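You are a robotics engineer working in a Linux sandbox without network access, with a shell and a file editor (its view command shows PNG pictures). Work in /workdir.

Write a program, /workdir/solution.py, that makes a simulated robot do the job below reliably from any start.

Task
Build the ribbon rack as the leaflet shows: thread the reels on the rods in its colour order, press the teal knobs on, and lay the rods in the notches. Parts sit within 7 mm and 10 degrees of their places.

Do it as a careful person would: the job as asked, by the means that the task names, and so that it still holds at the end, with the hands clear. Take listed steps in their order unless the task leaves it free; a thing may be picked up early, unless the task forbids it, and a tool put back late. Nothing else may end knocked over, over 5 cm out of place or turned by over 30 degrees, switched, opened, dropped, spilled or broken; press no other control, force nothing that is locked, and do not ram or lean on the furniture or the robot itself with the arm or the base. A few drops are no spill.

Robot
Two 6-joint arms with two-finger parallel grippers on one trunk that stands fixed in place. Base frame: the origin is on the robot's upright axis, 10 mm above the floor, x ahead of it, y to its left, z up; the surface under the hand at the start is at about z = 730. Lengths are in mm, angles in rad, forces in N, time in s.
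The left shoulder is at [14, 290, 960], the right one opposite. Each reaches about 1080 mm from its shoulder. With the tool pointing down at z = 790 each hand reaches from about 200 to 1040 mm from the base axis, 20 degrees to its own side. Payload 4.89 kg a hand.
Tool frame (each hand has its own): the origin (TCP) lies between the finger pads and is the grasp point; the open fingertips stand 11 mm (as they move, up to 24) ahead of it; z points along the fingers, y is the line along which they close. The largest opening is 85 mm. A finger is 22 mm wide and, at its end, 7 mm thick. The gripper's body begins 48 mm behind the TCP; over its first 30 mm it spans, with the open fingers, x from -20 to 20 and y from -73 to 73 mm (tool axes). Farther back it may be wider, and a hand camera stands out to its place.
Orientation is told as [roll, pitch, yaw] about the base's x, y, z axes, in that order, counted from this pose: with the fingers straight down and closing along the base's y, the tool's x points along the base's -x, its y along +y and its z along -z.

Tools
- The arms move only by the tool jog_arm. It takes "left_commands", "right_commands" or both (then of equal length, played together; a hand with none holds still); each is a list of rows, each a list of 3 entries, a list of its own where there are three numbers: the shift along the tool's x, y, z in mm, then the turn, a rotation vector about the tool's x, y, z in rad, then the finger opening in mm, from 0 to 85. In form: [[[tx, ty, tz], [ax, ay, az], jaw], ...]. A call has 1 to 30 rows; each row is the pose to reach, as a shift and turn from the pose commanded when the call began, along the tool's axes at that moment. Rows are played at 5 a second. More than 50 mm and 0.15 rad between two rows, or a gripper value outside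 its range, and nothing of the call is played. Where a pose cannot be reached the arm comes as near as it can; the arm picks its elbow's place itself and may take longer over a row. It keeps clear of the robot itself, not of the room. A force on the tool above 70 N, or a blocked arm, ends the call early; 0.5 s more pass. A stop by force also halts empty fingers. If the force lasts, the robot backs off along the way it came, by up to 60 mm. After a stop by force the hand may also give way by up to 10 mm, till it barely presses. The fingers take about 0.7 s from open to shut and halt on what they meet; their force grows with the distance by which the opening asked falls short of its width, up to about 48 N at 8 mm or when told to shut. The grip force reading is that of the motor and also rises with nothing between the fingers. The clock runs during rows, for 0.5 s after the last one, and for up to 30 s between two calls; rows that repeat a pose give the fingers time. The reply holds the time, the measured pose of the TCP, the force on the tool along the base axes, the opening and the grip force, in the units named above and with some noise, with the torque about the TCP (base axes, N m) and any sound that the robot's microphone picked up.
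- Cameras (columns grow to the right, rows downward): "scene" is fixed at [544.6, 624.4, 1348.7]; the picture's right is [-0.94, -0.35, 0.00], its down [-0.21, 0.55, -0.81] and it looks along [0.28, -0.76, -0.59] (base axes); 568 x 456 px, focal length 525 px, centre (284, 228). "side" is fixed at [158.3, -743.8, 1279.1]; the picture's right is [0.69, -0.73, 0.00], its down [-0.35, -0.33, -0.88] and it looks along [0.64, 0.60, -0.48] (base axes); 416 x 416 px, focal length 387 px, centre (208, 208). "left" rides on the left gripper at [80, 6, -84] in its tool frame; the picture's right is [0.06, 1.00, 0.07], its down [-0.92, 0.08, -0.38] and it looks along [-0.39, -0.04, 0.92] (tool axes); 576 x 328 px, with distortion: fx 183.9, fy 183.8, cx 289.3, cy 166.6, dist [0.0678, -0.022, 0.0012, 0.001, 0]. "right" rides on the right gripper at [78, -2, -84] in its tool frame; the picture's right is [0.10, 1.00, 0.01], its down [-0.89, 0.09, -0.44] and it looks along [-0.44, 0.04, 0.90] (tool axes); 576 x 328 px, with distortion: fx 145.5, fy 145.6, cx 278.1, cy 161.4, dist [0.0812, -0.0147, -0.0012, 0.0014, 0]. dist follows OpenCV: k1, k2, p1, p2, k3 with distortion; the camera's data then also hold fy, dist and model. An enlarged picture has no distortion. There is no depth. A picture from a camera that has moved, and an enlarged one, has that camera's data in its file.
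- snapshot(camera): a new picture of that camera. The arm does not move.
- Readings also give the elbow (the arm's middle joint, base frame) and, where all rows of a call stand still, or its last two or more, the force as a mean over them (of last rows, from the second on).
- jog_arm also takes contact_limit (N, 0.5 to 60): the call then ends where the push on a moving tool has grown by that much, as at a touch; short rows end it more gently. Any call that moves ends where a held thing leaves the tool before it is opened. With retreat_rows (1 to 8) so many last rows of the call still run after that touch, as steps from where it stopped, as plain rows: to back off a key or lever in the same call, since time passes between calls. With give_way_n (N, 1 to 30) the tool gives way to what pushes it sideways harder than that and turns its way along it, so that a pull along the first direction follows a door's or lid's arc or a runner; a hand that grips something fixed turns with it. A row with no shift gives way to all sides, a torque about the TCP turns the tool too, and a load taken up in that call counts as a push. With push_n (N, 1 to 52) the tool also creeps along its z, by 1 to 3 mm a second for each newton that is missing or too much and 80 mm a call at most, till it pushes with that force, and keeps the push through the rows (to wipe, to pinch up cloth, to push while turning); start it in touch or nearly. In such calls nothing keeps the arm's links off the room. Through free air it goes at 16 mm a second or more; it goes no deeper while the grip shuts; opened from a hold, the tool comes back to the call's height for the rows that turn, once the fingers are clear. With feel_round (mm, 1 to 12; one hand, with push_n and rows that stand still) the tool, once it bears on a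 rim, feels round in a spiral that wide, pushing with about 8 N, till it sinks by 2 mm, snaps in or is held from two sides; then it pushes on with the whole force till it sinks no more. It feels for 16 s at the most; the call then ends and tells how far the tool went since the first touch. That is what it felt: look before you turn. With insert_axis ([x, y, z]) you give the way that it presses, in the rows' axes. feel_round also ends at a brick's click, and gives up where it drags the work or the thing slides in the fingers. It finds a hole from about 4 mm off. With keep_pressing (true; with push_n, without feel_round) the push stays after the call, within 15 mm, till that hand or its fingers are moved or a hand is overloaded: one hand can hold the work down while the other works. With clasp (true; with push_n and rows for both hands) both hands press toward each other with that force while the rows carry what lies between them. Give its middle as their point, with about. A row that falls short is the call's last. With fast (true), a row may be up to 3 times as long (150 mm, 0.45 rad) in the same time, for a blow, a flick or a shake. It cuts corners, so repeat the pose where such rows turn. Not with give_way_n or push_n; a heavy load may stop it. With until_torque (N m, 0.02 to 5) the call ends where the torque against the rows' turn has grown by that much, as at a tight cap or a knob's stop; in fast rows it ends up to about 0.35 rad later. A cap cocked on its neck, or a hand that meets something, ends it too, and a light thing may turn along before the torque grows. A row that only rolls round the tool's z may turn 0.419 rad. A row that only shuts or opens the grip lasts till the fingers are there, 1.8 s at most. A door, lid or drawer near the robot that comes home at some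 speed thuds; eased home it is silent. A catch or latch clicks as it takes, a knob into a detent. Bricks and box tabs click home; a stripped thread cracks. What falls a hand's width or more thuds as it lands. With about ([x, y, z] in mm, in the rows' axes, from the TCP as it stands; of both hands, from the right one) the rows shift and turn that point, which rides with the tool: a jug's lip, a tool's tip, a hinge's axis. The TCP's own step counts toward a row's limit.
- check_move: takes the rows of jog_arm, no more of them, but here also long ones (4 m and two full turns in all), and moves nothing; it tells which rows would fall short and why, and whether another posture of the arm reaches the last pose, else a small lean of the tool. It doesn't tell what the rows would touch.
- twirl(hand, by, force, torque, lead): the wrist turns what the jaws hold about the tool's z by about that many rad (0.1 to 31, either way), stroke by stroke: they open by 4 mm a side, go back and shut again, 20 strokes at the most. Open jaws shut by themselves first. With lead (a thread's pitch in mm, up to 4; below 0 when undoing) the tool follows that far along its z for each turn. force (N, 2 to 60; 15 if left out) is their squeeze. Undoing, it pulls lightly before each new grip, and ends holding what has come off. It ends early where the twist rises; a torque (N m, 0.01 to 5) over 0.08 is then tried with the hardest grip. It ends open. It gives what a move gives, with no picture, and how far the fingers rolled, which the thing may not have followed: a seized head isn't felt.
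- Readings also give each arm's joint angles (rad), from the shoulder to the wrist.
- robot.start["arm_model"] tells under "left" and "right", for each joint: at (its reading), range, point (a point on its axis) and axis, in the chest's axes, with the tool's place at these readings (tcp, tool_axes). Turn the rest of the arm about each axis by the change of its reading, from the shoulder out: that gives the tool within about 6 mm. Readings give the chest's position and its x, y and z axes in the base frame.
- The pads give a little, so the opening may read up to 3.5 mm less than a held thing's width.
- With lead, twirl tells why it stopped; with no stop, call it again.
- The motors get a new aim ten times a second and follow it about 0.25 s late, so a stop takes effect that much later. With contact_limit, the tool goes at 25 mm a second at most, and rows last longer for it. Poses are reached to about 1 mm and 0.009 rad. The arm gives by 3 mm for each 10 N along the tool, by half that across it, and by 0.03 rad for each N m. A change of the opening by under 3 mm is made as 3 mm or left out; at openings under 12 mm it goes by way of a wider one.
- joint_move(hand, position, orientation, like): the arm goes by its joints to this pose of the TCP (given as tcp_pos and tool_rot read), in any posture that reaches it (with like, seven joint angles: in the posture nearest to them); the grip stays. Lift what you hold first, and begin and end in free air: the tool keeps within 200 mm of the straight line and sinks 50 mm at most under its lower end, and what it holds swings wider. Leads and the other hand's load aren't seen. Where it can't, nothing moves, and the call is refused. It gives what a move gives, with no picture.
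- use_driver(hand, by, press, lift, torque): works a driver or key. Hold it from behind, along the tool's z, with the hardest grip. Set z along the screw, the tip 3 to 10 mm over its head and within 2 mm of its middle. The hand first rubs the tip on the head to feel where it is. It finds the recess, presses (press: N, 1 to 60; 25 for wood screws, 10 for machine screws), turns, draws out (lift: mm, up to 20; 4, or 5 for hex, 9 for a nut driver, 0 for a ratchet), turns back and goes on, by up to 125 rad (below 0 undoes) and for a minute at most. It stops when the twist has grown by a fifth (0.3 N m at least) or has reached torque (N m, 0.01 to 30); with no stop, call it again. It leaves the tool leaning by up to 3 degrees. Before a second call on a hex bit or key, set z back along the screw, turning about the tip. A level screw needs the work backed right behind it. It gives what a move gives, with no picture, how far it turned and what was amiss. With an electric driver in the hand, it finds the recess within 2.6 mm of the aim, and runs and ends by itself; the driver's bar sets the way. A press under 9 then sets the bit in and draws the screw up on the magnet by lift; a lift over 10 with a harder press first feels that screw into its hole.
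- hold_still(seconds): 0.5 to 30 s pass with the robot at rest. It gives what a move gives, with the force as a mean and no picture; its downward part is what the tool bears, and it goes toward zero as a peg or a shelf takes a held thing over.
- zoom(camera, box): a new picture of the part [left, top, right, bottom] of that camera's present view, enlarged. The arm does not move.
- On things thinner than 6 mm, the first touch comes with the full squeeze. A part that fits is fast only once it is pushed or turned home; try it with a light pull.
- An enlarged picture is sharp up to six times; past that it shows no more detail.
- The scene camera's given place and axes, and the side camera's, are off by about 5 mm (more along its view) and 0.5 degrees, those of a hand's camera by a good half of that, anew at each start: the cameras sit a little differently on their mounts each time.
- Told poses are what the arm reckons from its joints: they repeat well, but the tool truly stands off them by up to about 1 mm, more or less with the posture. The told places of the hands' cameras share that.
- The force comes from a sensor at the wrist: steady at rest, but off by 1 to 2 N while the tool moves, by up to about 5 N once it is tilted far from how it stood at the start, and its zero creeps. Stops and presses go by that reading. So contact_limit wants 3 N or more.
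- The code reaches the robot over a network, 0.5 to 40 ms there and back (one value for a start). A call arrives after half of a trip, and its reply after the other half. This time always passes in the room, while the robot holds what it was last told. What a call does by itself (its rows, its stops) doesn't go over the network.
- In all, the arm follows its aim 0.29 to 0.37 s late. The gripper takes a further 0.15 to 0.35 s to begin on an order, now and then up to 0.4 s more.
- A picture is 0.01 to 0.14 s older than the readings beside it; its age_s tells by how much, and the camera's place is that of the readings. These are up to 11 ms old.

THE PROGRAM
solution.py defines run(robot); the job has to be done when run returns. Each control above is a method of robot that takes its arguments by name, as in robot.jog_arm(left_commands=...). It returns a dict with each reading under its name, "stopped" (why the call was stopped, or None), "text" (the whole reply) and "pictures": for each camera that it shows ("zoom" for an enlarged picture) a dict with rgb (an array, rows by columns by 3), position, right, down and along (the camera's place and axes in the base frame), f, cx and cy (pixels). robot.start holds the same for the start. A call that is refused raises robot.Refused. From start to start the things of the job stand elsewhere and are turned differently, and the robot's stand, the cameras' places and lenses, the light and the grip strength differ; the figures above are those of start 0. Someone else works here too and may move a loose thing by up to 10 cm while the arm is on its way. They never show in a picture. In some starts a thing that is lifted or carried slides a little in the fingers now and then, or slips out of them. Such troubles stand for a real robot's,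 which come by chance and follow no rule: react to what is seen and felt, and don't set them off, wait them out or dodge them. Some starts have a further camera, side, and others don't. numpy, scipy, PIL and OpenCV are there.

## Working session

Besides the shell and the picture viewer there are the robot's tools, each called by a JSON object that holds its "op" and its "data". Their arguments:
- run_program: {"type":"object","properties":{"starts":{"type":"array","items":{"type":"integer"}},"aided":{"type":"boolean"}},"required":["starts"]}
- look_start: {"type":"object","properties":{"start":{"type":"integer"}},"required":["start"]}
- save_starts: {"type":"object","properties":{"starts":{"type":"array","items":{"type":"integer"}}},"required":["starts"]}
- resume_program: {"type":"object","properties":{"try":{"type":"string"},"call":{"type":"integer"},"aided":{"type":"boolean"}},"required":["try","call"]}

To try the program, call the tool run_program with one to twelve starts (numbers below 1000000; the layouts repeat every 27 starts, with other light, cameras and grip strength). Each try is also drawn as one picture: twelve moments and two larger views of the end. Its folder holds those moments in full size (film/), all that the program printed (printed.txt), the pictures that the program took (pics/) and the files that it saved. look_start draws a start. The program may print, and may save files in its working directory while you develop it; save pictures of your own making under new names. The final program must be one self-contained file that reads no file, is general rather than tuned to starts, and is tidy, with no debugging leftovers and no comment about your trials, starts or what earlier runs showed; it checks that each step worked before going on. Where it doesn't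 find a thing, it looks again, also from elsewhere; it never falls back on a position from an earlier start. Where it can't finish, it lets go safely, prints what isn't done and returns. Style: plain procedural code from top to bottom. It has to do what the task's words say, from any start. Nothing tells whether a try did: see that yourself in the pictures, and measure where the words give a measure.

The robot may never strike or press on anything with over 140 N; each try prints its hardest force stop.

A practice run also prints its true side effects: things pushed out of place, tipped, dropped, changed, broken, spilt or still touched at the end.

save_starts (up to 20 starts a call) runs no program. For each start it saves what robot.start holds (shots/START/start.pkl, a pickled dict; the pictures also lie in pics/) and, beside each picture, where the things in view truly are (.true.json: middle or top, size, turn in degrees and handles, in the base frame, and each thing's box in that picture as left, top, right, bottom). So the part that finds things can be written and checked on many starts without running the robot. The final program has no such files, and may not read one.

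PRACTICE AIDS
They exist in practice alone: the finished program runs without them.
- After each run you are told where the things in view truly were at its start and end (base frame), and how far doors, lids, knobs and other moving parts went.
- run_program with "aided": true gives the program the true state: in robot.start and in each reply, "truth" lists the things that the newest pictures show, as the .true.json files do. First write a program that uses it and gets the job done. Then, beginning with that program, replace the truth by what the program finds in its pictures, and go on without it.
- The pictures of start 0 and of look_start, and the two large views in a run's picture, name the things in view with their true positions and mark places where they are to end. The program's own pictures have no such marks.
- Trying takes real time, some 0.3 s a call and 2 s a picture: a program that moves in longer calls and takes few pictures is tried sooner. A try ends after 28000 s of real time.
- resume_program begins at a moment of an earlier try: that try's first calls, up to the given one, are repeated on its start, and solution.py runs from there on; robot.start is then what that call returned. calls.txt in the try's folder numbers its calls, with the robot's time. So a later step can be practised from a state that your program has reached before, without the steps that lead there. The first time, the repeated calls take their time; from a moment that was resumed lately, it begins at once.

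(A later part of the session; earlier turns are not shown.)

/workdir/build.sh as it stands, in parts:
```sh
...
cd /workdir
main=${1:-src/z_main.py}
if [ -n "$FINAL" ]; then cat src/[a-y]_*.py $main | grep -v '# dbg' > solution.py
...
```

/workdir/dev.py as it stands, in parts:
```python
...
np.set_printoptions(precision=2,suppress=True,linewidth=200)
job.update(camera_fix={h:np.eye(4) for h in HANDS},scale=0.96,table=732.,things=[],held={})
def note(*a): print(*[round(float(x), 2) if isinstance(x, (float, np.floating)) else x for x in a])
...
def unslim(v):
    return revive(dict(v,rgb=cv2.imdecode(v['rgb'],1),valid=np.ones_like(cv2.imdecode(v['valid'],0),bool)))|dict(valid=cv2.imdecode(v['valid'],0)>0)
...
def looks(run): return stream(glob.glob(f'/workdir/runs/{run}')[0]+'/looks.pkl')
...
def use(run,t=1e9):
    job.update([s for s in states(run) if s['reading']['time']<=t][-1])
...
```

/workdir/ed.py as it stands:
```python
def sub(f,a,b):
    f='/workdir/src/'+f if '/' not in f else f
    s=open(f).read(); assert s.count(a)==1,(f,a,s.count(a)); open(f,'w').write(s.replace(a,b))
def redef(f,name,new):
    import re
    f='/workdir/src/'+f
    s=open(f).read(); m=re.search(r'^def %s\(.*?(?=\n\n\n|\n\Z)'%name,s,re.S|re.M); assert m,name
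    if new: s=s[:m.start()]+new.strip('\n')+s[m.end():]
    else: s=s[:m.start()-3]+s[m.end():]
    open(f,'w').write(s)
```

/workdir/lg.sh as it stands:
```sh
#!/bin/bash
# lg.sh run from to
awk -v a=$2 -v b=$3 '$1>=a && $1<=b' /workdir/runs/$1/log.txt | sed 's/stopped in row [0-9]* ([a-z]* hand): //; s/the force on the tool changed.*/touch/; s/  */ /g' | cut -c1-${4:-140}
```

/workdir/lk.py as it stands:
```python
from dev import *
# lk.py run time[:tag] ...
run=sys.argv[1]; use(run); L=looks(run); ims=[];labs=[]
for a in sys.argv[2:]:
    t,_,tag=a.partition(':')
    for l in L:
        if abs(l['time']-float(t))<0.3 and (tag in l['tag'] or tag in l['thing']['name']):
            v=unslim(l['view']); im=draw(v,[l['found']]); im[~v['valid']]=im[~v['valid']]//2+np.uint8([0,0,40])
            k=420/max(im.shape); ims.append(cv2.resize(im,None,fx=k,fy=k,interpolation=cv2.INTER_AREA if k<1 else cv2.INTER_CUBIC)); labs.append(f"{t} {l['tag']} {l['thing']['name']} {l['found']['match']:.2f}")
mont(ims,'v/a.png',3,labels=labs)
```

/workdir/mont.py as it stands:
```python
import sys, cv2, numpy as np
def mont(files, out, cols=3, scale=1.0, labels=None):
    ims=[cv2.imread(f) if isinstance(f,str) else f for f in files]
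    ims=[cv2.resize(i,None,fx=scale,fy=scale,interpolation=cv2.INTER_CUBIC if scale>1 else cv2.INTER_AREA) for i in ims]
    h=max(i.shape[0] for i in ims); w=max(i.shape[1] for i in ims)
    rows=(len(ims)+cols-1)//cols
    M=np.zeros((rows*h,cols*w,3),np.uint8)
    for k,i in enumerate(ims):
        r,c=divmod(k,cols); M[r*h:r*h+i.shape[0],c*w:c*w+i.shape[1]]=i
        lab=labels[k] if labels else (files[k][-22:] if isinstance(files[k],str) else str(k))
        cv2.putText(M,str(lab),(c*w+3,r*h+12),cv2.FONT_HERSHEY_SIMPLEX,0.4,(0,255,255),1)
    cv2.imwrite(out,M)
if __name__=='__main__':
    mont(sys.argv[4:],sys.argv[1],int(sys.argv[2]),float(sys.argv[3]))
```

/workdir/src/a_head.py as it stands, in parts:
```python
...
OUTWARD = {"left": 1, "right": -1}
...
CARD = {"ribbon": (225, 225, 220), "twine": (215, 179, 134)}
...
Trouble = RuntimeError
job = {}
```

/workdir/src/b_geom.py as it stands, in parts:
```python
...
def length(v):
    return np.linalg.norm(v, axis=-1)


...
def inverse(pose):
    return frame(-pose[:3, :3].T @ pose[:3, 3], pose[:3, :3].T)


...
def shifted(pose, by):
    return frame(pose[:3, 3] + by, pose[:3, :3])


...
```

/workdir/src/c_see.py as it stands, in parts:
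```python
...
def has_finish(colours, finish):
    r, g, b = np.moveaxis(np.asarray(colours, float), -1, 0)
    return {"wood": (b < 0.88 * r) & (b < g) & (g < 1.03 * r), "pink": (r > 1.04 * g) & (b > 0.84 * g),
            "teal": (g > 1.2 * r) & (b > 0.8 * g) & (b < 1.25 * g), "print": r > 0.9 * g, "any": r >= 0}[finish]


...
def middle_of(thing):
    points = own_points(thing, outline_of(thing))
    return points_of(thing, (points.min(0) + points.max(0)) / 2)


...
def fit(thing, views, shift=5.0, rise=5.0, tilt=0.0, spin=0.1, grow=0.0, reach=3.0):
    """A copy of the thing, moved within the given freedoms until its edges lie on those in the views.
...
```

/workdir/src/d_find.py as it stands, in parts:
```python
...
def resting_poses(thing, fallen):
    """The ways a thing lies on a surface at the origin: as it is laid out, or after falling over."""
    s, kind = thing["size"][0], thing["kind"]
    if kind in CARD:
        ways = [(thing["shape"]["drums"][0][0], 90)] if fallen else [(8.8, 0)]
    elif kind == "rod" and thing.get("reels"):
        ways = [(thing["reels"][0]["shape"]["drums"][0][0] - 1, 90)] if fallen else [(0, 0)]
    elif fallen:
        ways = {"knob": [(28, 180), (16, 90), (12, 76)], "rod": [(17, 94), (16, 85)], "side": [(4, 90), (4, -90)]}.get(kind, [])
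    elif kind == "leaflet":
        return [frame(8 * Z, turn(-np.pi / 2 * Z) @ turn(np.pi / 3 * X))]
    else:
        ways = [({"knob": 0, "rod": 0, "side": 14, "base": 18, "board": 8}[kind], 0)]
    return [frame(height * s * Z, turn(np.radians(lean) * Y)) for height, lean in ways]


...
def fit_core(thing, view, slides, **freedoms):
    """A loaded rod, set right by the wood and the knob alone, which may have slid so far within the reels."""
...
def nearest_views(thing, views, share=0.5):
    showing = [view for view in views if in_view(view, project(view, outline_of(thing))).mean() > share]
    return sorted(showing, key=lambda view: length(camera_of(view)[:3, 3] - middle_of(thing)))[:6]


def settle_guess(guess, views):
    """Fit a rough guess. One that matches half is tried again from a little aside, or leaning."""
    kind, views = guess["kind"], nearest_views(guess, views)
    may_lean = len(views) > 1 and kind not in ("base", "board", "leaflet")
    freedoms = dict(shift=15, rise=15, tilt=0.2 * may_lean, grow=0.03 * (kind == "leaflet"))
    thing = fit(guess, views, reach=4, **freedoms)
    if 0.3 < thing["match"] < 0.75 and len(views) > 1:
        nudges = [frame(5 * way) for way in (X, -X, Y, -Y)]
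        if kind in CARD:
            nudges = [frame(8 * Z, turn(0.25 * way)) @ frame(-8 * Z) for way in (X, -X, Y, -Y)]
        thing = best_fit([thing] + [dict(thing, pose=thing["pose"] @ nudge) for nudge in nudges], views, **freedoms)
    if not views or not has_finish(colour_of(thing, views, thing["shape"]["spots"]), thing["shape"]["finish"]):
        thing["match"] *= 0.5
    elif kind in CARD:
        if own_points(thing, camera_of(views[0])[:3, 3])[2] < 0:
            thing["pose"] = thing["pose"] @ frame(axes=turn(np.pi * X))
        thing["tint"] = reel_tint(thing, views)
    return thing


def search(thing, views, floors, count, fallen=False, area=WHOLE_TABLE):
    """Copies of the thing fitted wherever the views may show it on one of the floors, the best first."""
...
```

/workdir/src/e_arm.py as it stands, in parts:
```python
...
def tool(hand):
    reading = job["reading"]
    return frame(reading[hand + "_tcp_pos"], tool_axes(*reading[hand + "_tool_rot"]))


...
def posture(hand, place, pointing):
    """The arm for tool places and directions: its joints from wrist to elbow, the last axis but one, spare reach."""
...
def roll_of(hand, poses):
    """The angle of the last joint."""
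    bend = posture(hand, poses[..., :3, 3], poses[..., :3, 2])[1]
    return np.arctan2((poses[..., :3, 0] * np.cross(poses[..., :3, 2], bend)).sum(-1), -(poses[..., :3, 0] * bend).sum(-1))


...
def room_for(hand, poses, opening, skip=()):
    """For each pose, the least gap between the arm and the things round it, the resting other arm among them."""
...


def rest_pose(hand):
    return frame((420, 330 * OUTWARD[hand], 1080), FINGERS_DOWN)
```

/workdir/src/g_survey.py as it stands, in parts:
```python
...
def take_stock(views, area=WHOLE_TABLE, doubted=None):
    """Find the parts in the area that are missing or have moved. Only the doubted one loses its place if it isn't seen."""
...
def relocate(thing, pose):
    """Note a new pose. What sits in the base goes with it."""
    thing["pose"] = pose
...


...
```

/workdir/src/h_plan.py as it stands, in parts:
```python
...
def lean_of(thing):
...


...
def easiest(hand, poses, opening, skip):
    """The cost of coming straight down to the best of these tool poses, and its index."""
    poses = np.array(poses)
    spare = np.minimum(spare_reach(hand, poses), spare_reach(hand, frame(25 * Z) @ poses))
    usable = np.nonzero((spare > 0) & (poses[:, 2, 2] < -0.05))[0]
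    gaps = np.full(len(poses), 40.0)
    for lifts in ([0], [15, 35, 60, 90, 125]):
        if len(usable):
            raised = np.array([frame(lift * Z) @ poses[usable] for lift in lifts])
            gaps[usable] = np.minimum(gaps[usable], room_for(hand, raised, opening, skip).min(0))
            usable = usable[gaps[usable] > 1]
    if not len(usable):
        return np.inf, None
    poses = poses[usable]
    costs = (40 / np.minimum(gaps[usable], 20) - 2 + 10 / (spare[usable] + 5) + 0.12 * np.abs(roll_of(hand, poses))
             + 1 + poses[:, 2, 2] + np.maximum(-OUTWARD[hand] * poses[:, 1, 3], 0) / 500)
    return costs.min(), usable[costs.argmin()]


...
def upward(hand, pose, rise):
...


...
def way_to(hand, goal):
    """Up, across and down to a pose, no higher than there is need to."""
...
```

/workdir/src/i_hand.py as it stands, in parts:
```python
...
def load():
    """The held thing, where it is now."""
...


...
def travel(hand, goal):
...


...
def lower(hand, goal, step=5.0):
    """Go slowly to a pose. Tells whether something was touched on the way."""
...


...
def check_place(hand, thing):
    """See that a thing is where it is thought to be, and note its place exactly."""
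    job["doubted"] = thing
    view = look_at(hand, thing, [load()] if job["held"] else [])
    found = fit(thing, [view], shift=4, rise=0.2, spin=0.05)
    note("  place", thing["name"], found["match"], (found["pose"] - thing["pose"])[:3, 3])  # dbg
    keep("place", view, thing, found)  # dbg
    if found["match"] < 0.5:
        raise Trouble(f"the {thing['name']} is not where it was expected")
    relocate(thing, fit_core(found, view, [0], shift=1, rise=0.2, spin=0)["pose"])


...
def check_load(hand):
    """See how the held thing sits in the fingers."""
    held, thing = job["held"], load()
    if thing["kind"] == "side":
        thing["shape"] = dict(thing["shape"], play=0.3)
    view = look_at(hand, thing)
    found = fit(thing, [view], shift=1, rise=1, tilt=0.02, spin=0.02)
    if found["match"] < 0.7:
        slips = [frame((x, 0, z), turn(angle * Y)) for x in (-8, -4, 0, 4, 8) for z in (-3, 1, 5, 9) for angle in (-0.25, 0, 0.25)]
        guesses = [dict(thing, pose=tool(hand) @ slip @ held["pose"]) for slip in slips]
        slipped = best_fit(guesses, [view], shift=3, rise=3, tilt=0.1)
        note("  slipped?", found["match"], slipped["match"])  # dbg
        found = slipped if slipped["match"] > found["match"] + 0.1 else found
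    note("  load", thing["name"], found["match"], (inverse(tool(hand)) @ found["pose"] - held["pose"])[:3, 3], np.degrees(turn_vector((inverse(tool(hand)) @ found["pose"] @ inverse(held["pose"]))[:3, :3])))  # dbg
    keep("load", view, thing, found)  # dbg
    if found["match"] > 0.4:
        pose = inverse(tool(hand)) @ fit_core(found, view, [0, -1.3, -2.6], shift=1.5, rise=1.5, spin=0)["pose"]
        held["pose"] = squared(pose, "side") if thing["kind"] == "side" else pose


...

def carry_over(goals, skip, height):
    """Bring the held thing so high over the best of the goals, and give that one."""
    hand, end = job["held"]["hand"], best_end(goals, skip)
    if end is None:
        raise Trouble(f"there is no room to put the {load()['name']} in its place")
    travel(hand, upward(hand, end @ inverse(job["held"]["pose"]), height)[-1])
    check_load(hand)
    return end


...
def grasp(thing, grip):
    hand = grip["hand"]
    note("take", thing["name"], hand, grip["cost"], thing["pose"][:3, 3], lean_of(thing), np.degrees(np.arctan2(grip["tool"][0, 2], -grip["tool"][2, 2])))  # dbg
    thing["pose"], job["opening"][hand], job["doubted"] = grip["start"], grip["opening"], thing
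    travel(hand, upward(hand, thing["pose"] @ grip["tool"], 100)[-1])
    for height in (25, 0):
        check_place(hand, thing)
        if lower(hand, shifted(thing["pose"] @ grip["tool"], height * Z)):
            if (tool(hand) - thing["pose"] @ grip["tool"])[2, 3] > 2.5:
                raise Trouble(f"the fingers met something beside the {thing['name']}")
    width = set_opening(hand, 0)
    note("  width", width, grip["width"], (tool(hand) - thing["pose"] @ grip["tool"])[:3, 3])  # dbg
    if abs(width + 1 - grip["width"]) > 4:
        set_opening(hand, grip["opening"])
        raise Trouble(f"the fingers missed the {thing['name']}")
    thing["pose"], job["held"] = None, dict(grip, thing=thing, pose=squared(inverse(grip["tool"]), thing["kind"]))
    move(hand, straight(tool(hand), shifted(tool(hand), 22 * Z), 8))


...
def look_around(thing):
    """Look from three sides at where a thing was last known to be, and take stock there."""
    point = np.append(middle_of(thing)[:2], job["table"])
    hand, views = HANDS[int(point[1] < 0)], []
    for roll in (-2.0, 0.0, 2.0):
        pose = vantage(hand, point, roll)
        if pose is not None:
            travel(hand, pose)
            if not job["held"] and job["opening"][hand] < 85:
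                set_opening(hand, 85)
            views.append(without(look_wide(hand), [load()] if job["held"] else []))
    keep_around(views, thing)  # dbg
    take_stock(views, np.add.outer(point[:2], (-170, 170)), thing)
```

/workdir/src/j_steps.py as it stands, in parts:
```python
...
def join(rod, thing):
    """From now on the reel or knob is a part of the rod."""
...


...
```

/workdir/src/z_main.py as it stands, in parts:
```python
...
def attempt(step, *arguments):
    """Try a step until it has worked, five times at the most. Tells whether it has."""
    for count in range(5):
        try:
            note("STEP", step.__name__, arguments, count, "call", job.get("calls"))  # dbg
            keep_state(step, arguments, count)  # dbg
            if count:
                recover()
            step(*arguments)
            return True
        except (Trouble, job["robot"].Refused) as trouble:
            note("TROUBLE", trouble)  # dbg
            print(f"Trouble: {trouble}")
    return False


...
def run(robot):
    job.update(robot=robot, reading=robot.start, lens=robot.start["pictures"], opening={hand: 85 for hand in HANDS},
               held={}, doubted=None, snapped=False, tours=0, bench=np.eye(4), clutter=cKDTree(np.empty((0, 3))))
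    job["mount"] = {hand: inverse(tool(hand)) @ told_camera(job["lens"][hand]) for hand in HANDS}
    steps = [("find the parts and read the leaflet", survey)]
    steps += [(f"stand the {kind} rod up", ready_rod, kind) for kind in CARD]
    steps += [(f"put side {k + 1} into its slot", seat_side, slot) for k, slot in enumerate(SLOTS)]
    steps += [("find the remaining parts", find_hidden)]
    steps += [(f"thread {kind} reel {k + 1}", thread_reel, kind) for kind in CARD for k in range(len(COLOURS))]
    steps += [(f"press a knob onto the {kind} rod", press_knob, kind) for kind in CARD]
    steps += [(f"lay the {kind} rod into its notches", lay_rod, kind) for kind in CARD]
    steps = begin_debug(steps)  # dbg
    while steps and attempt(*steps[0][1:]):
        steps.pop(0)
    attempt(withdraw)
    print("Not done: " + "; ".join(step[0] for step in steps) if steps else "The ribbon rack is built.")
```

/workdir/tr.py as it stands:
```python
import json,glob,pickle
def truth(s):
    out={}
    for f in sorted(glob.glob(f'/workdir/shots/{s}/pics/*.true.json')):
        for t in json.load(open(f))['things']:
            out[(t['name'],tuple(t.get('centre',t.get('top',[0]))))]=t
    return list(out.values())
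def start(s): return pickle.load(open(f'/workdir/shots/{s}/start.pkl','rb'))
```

```bash
cd /workdir && ./lg.sh 011_start17 245 280; ./lg.sh 011_start17 555 680 | grep -v "place\|stop"; python lk.py 011_start13 326.5 347.2:place; cp v/a.png v/b.png; cat > st.py <<'E'
import sys,re,glob,collections
for d in sorted(glob.glob(f'/workdir/runs/{sys.argv[1]}')):
    M=collections.defaultdict(list); extra=[]
    for line in open(d+'/log.txt'):
        m=re.match(r'\s*([\d.]+)\s+(place|load) (?:\w+ )*?(base|side|rod|reel|knob) ([\d.]+)',line)
        if m: M[m[2][0]+'.'+m[3]].append((float(m[4]),m[1]))
        elif re.search(r'TROUBLE|felt|slipped\?|out of reach|press (25|37|52)|passed its|blocked',line): extra.append(re.sub(r'\s+',' ',line)[:100])
    print(d.split('/')[-1],' '.join(f"{k}:"+','.join(f"{v}@{float(t):.1f}" for v,t in sorted(x)[:3] if v<float(sys.argv[2] if sys.argv[2:] else .68)) for k,x in M.items() if min(x)[0]<float(sys.argv[2] if sys.argv[2:] else .68)))
    for e in extra[:8]: print('   ',e)
E
python st.py '011*'
```

```text
 246.7 place yellow ribbon reel 0.91 [-0.16 0.07 -0.09]
 250.8 width 46.7 47.32 [-0.53 -0.74 0.3 ]
 253.7 ! heard: thud
 253.7 stop the held thing left the tool; the commanded pose is now the
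 255.2 TROUBLE the yellow ribbon reel slipped out of the fingers
 255.2 STEP thread_reel ('ribbon',) 1 call 221
 273.6 stock [('yellow ribbon reel', (0.92, [792.0, -376.0, 749.0], 2))]
 273.6 take yellow ribbon reel right 0.49 [ 791.97 -376.27 749. ] 2.06 0.0
 279.0 place yellow ribbon reel 0.85 [-0.63 0.47 -0.07]
 555.3 on [ 0.02 0.33 -0.4 ] [0.5, -0.2, 1.5]
 558.5 STEP press_knob ('ribbon',) 0 call 404
 558.5 take second knob left 13.6 [726.27 100.81 760.11] 178.87 -132.0
 573.1 width 29.6 30.28 [ 0.11 -0.39 0.36]
 578.8 load second knob 0.89 [0. 0.11 0.28] [0.57 0.56 0.63]
 583.0 down [ 0.06 -0.29 -0.15] [-3.9, -0.6, 0.6]
 586.4 take second knob left 6.48 [536.06 255.22 767.6 ] 180.0 -145.0
 597.2 width 29.6 30.28 [ 0.16 -0.25 0.18]
 601.9 load second knob 0.85 [-0.24 -0.66 0.53] [0.14 0.31 0.1 ]
 606.2 down [-0.03 0.63 -0.12] [-2.6, -0.3, 0.8]
 609.4 take second knob left 6.48 [535.84 256.58 767.6 ] 180.0 -145.0
 619.5 width 29.6 30.28 [-0.09 0.09 0.18]
 624.2 load second knob 0.85 [ 0.28 -0.56 0.63] [0.04 0.09 0.03]
 628.5 down [-0.61 -0.48 -0.22] [-3.0, -0.4, 1.0]
 631.6 take second knob left 6.48 [535.43 255.43 767.6 ] 180.0 -145.0
 642.5 width 29.6 30.28 [-0.22 0.14 -0.4 ]
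 647.1 load second knob 0.86 [-0.32 -0.57 -0.09] [ 0.11 -0.08 0.07]
 651.4 down [ 0.19 -0.2 -0.57] [-2.8, -0.8, 1.3]
 654.6 take second knob left 6.48 [535.78 255.37 767.6 ] 180.0 -145.0
 665.2 width 29.6 30.28 [ 0.21 0.14 -0.11]
 669.9 load second knob 0.88 [ 0.38 -0.57 0.46] [0.2 0.11 0.14]
 674.2 down [-0.19 0.32 -0.23] [-2.7, -1.1, 1.2]
 677.4 TROUBLE the second knob can't be gripped
 677.4 STEP press_knob ('ribbon',) 1 call 475
011_start13 p.rod:0.3@347.2,0.3@409.2,0.31@326.5 l.rod:0.59@85.8,0.63@115.0 p.side:0.61@127.2
     85.8 slipped? 0.59 0.67 
     115.0 slipped? 0.63 0.66 
     182.7 felt [ 0.75 0.04 -0.92] [-1.0, -0.6, 1.3] 
     326.5 TROUBLE the ribbon rod is not where it was expected 
     347.2 TROUBLE the ribbon rod is not where it was expected 
     367.8 TROUBLE the ribbon rod is not where it was expected 
     388.5 TROUBLE the ribbon rod is not where it was expected 
     409.2 TROUBLE the ribbon rod is not where it was expected 
011_start17 p.side:0.61@125.3 p.reel:0.17@189.9
     189.9 TROUBLE the red ribbon reel is not where it was expected 
     255.2 TROUBLE the yellow ribbon reel slipped out of the fingers 
     677.4 TROUBLE the second knob can't be gripped 
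     810.0 TROUBLE the second knob can't be gripped 
     943.0 TROUBLE the second knob can't be gripped 
    1077.7 TROUBLE the second knob can't be gripped 
    1113.7 slipped? 0.64 0.88 
    1210.7 TROUBLE the second knob can't be gripped 
011_start3 p.rod:0.65@678.5 p.reel:0.28@499.4
     201.9 slipped? 0.68 0.74 
     499.4 TROUBLE the purple twine reel is not where it was expected 
     588.7 slipped? 0.7 0.74 
     605.2 press 25 True [ 0.97 -1.18 0.99] [-1.6, 0.3, 24.7] 
     641.5 press 25 True [1.05 1.09 0.12] [-1.6, -0.2, 23.4] 
011_start7 p.rod:0.64@623.8 l.rod:0.64@85.5,0.67@117.3 p.reel:0.53@446.0,0.64@442.1 l.reel:0.59@455.3
     85.5 slipped? 0.64 0.67 
     117.3 slipped? 0.67 0.68 
     455.3 slipped? 0.59 0.61 
     552.6 press 25 True [ 0.98 -0.87 -1.07] [-0.4, 1.6, 23.3] 
     589.1 press 25 True [ 0.49 0.7 -0.03] [-0.6, -0.5, 25.0] 
     628.7 ! left hand out of reach, approached as far as the arm can: row 20 (row 20: the arm would mee
```

View /workdir/v/a.png

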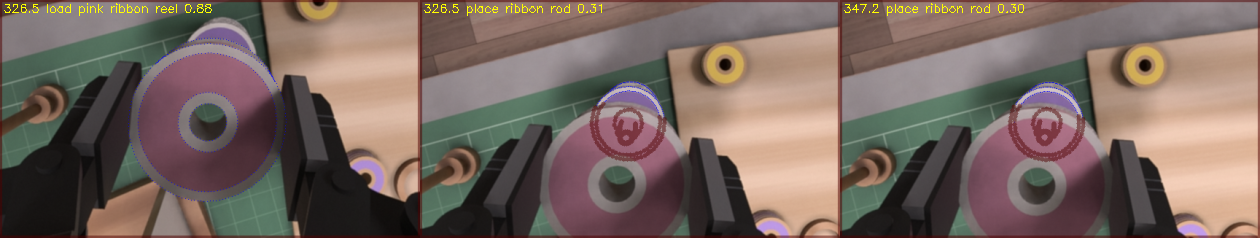

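```bash
cd /workdir && ./lg.sh 011_start7 436 460; ./lg.sh 011_start7 612 640 200; ./lg.sh 011_start13 165 187; grep -h "^ *[0-9.]* *\(in\|laid\) " runs/011*/log.txt | sed 's/  */ /g'; python lk.py 011_start7 442.1 446 455.3:load 85.5 623.8; cp v/a.png v/b.png; python lk.py 011_start13 127.2 85.8; cp v/a.png v/c.png; python mont.py v/a.png 1 1 v/b.png v/c.png; python -c "
import cv2; im=cv2.imread('v/a.png'); cv2.imwrite('v/a.png',im[:720])"
```

```text
 442.1 place blue twine reel 0.64 [ 0.3 -0.13 0.02]
 446.0 place blue twine reel 0.53 [-0.32 -0.1 0. ]
 450.0 width 39.5 39.19 [-0. 0.74 0.27]
 455.3 slipped? 0.59 0.61
 455.3 load blue twine reel 0.59 [-0.21 -0.82 -0.78] [-0.33 -1.96 -0.08]
 455.3 place twine rod 0.94 [ 0.52 -0.01 -0. ]
 455.3 core 0.76 [-0.06 -0.21 -0. ]
 613.4 load ribbon rod 0.71 [-1.07 -0.06 1.36] [ 0.02 -0.29 0.03]
 613.4 core 0.69 [ 1.59 -2.96 0.26]
 613.4 place base 0.85 [ 0.48 -0.06 0.01]
 614.9 load ribbon rod 0.79 [0.04 0.23 0.46] [-0.01 -0.03 -0.03]
 614.9 core 0.69 [-0.03 0.11 0.41]
 620.7 laid [ 1.1 0.28 -1.14] [0.3, 1.0, 0.0]
 623.8 place ribbon rod 0.64 [-0.54 0.21 0.01]
 623.8 core 0.59 [0.15 0.16 0.05]
 623.8 STEP lay_rod ('twine',) 0 call 432
 623.8 take twine rod left 3.78 [711.11 -80.27 743.11] 0.0 -65.0
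 628.7 ! left hand out of reach, approached as far as the arm can: row 20 (row 20: the arm would meet the robot's body; short by 27.0 mm and 0.017 rad)
 628.7 place twine rod 0.94 [-0.94 0.52 0.01]
 628.7 core 0.41 [ 0.97 0.3 -0.02]
 633.7 place twine rod 0.88 [0.19 0.13 0.03]
 633.7 core 0.65 [1.04 0.05 0.09]
 637.5 width 38.1 39.19 [0.01 0.15 0.11]
 171.5 load second side 0.92 [-0.13 -0.14 -0.76] [-0.09 -0.08 -0.07]
 171.5 place base 0.91 [ 0.03 -0.77 -0. ]
 178.6 stop touch
 178.6 in [ 0.72 -0.77 13.48] [-0.5, 0.0, 1.4]
 182.7 stop it sank and bears again, or is held from two sides; the comm
 182.7 felt [ 0.75 0.04 -0.92] [-1.0, -0.6, 1.3]
 185.9 place base 0.89 [ 0.55 -0.75 0.02]
 185.9 place second side 0.84 [-0.17 -0.23 -0.02]
 185.9 STEP find_hidden () 0 call 172
 185.9 STEP thread_reel ('ribbon',) 0 call 172
 185.9 take blue ribbon reel right 0.4 [ 615.29 -289.28 743.84] 11.65 0.0
 146.1 in [ 0.31 0.04 -0.87] [-0.4, 0.1, 1.4]
 178.6 in [ 0.72 -0.77 13.48] [-0.5, 0.0, 1.4]
 122.4 in [-0.15 0.32 -1.45] [-0.2, 0.5, 0.3]
 157.4 in [ 0.24 0.17 -1.01] [-0.6, -0.3, 0.3]
 116.3 in [ 0.21 0.29 -0.09] [0.5, 0.1, 2.5]
 151.2 in [-0.58 0.14 0.81] [-0.3, 0.7, 1.1]
 675.3 laid [ 0. -0.19 -0.72] [-0.3, 0.6, 0.0]
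 713.6 laid [-0.46 0.35 -0.81] [0.8, -1.5, -0.1]
 150.5 in [-0.43 -0.12 -0.4 ] [0.2, -0.2, 0.0]
 180.6 in [ 0.06 -0.12 -0.38] [-0.4, 0.7, 2.0]
 620.7 laid [ 1.1 0.28 -1.14] [0.3, 1.0, 0.0]
 656.3 laid [-0.6 -1.21 -0.87] [0.8, 0.4, -0.4]
```

View /workdir/v/a.png

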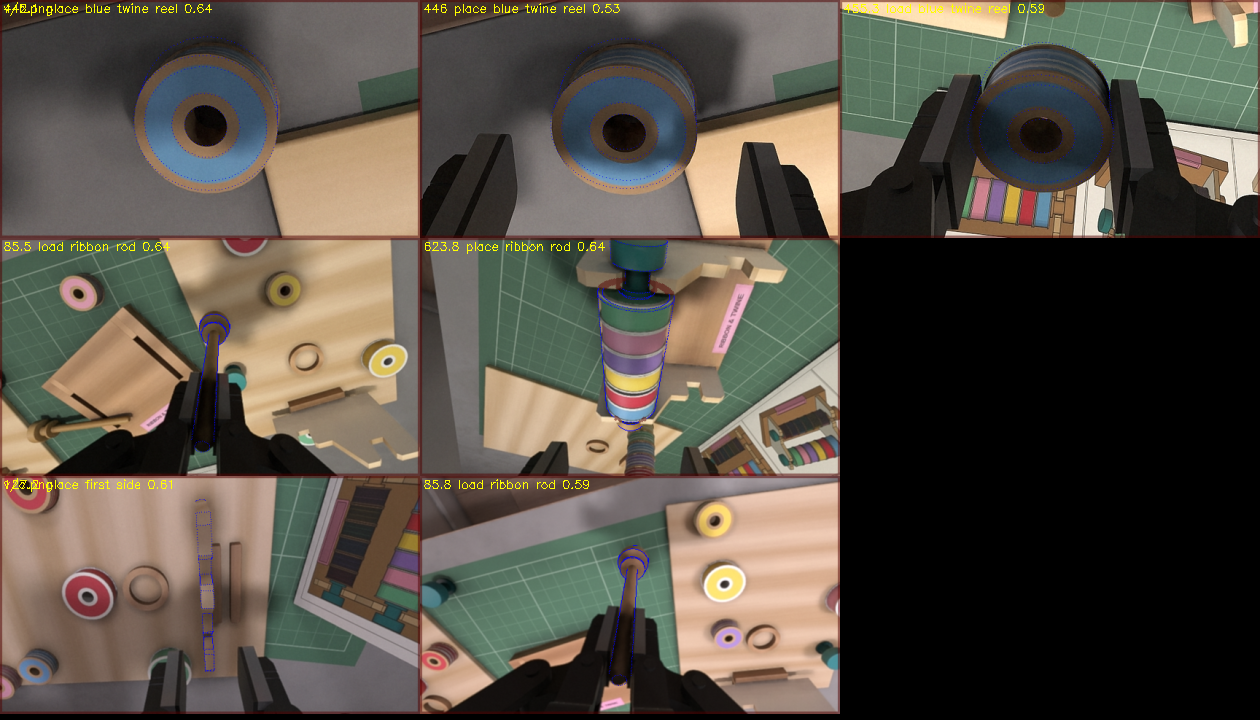

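```bash
cd /workdir && cat > t11.py <<'E'
from dev import *
run='011_start7'; use(run,440); L=looks(run)
print([(t['name'],t['size']) for t in truth(7) if 'twine' in t['name']], job['scale'])
V=[]
for l in L:
    if l['thing']['name']=='blue twine reel':
        v=unslim(l['view']); x=l['thing']; V.append(v)
        f=fit(x,[v],shift=4,rise=.2,tilt=.2,grow=.05); print(l['time'],l['found']['match'],f['match'],x['size'][0],f['size'][0],lean_of(x),lean_of(f),x['pose'][:3,3])
        f=fit(x,[v],shift=4,rise=.2,tilt=.2); print('   ',f['match'],lean_of(f))
T=pickle.load(open('runs/011_start7/tour1.pkl','rb')); W=[unslim(v) for v in T['views']]
use(run,100)
for x in job['things']:
    if x['kind'] in CARD:
        f=fit(x,nearest_views(x,W),tilt=.2,grow=.05); print(x['name'],round(x['match'],2),round(f['match'],2),round(f['size'][0],3),round(lean_of(f)),f['pose'][:3,3]-x['pose'][:3,3])
E
python t11.py
```

```text
[('pink twine reel', [39.0, 39.0, 18.0]), ('yellow twine reel', [39.0, 39.0, 18.0]), ('green twine reel', [39.0, 39.0, 18.0]), ('blue twine reel', [39.0, 39.0, 18.0]), ('purple twine reel', [39.0, 39.0, 18.0]), ('red twine reel', [39.0, 39.0, 18.0])] 0.9797505008635434
442.1 0.6442953020134228 0.912751677852349 0.9797504909162837 0.985425756377291 5.5202794876673416 10.80592922512056 [ 499.57 -377.37  754.62]
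    0.8918918918918919 11.055084090184973
446.0 0.5302013422818792 0.8657718120805369 0.9797504909162837 0.9865185686578446 5.520279621866574 11.940077437545451 [ 499.87 -377.5   754.64]
    0.87248322147651 12.156910593947341
455.3 0.5906040268456376 0.8590604026845637 0.9797504909162837 0.9805406306765422 0.3668713979605676 7.041271406611356 [710.86 -79.4  960.04]
    0.8657718120805369 7.099922459965297
465.8 0.8625954198473282 0.916030534351145 0.9797504909162837 0.9781423213215413 0.0 2.0497580978539838 [711.48 -80.1  832.49]
    0.916030534351145 2.2130055435741314
red ribbon reel 0.88 0.88 0.975 1 [0.   0.   0.17]
pink ribbon reel 0.9 0.9 0.976 0 [0.04 0.02 0.06]
yellow ribbon reel 0.9 0.85 0.975 1 [0.09 0.05 0.19]
green ribbon reel 0.94 0.79 0.977 0 [-0.04  0.03 -0.13]
blue ribbon reel 0.94 0.93 0.976 0 [ 0.03 -0.02  0.07]
purple ribbon reel 0.92 0.92 0.976 0 [ 0.02 -0.02  0.09]
red twine reel 0.94 0.93 0.976 0 [ 0.02 -0.03  0.06]
pink twine reel 0.94 0.95 0.983 1 [-0.02  0.01 -0.03]
yellow twine reel 0.83 0.84 0.978 0 [-0.   -0.01 -0.02]
green twine reel 0.95 0.95 0.975 1 [-0.01  0.01  0.03]
blue twine reel 0.85 0.94 0.973 11 [0.55 0.36 1.28]
purple twine reel 0.94 0.94 0.977 0 [ 0.01 -0.01  0.01]
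```

```bash
cd /workdir && cat > t11.py <<'E'
from dev import *
run='011_start7'; use(run,624); L=looks(run)
g=[l for l in L if l['time']==628.7][0]['tool']
P=way_to('left',g)
for k,p in enumerate(P):
    J,b,s=posture('left',p[:3,3],p[:3,2])
    if k>12: print(k+1,p[:3,3].round(),p[:3,2],J.round().tolist(),round(s),roll_of('left',p).round(2),room_for('left',p,50).round())
print(job['reading']['left_joint angles'])
print([(j['range']) for j in start(7)['arm_model']['left']['joints']] if 'joints' in start(7)['arm_model']['left'] else start(7)['arm_model']['left'].keys())
E
python t11.py
```

```text
14 [680. -51. 960.] [ 0.74  0.29 -0.61] [[502.0, -121.0, 1109.0], [437.0, -67.0, 1056.0], [522.0, 36.0, 1056.0], [275.0, 241.0, 1280.0]] 96 -1.83 40.0
15 [685. -59. 960.] [ 0.75  0.34 -0.56] [[503.0, -141.0, 1097.0], [439.0, -85.0, 1044.0], [526.0, 16.0, 1044.0], [282.0, 227.0, 1267.0]] 79 -1.91 40.0
16 [690. -68. 960.] [ 0.77  0.38 -0.52] [[505.0, -159.0, 1085.0], [441.0, -102.0, 1033.0], [531.0, -3.0, 1033.0], [289.0, 214.0, 1253.0]] 62 -2.0 40.0
17 [696. -76. 960.] [ 0.78  0.42 -0.47] [[507.0, -177.0, 1074.0], [445.0, -119.0, 1021.0], [536.0, -21.0, 1021.0], [296.0, 202.0, 1238.0]] 46 -2.08 34.0
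18 [701. -85. 959.] [ 0.79  0.45 -0.43] [[511.0, -193.0, 1063.0], [449.0, -135.0, 1011.0], [541.0, -37.0, 1011.0], [302.0, 190.0, 1223.0]] 30 -2.16 28.0
19 [701. -85. 959.] [ 0.79  0.45 -0.43] [[511.0, -193.0, 1063.0], [449.0, -135.0, 1011.0], [541.0, -37.0, 1011.0], [302.0, 190.0, 1223.0]] 30 -2.16 28.0
20 [701. -85. 956.] [ 0.79  0.45 -0.43] [[511.0, -193.0, 1060.0], [449.0, -135.0, 1008.0], [541.0, -37.0, 1008.0], [303.0, 189.0, 1221.0]] 30 -2.16 29.0
[0.26, 0.347, 0.0, 1.855, 2.515, 1.269, -0.74]
dict_keys(['at', 'range', 'point', 'axis', 'slides', 'tcp', 'tool_axes'])
```

```bash
cd /workdir && python - <<'E'
from ed import *
sub('d_find.py','"knob": [(28, 180), (16, 90), (12, 76)]','"knob": [(16, 90), (12, 76), (28, 180)]')
sub('d_find.py','''    if not views or not has_finish(''','''    if thing["match"] > 0.45 and may_lean:
        thing = fit(thing, views, reach=2, **freedoms)
    if not views or not has_finish(''')
sub('e_arm.py','(420, 330 * OUTWARD[hand], 1080)','(410, 365 * OUTWARD[hand], 1080)')
sub('i_hand.py','''    found = fit(thing, [view], shift=4, rise=0.2, spin=0.05)
''','''    found = fit(thing, [view], shift=4, rise=0.2, tilt=0.05 * (thing["kind"] in CARD), spin=0.05)
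''')
sub('i_hand.py','''    if found["match"] < 0.5:
        raise Trouble(f"the {thing['name']} is not where it was expected")
    relocate(thing, fit_core(found, view, [0], shift=1, rise=0.2, spin=0)["pose"])
''','''    if found["match"] > 0.5:
        relocate(thing, fit_core(found, view, [0], shift=1, rise=0.2, spin=0)["pose"])
    elif job["unmoved"] is not thing or found["match"] < 0.25:
        raise Trouble(f"the {thing['name']} is not where it was expected")
''')
sub('i_hand.py','''    """See that a thing is where it is thought to be, and note its place exactly."""''','''    """See that a thing is where it is thought to be, and note its place exactly.

    A poor view will do for a thing that has just been seen there from three sides.
    """''')
sub('i_hand.py','shift=1, rise=1, tilt=0.02, spin=0.02)','shift=1, rise=1, tilt=0.1 if thing["kind"] in CARD else 0.02, spin=0.02)')
sub('i_hand.py','''    take_stock(views, np.add.outer(point[:2], (-170, 170)), thing)
''','''    take_stock(views, np.add.outer(point[:2], (-170, 170)), thing)
    job["unmoved"] = thing if thing["pose"] is not None and length((middle_of(thing) - point)[:2]) < 3 else None
''')
sub('i_hand.py','''def carry_over(goals, skip, height):
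    """Bring the held thing so high over the best of the goals, and give that one."""
''','''def carry_over(goals, skip, height):
    """Bring the held thing so high over the best of the goals, and give that one.

    Where the camera looks down on a reel or knob, it stops short so as not to hide the goal.
    """
''')
sub('i_hand.py','''    travel(hand, upward(hand, end @ inverse(job["held"]["pose"]), height)[-1])
''','''    pose = end @ inverse(job["held"]["pose"])
    if skip and pose[2, 0] > 0:
        pose = shifted(pose, pose[:3, 2] * [-90, -90, 0])
    travel(hand, upward(hand, pose, height)[-1])
''')
sub('i_hand.py','''        if lower(hand, shifted(thing["pose"] @ grip["tool"], height * Z)):
            if (tool(hand) - thing["pose"] @ grip["tool"])[2, 3] > 2.5:
                raise Trouble(f"the fingers met something beside the {thing['name']}")
''','''        goal = thing["pose"] @ grip["tool"]
        touched = lower(hand, shifted(goal, height * Z))
        if (touched or not height) and length((tool(hand) - goal)[:3, 3]) > 3:
            job["shunned"].append(goal)
            raise Trouble(f"the fingers did not get down to the {thing['name']}")
''')
sub('h_plan.py','''    return costs.min(), usable[costs.argmin()]''','''    for failed in job["shunned"]:
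        alike = (np.abs(poses[:, :3, 1] @ failed[:3, 1]) > 0.85) & (poses[:, :3, 2] @ failed[:3, 2] > 0.9)
        costs += 6 * (alike & (length((poses - failed)[:, :3, 3]) < 15))
    return costs.min(), usable[costs.argmin()]''')
sub('h_plan.py','''    """The cost of coming straight down to the best of these tool poses, and its index."""''','''    """The cost of coming straight down to the best of these tool poses, and its index. What has failed costs more."""''')
sub('z_main.py','''    for count in range(5):
''','''    job.update(doubted=None, unmoved=None, shunned=[])
    for count in range(5):
''')
sub('z_main.py','held={}, doubted=None, snapped','held={}, snapped')
E
sed -i 's/things=\[\],held={})/things=[],held={},shunned=[])/' dev.py; ./build.sh
```

```text
1650 solution.py
```

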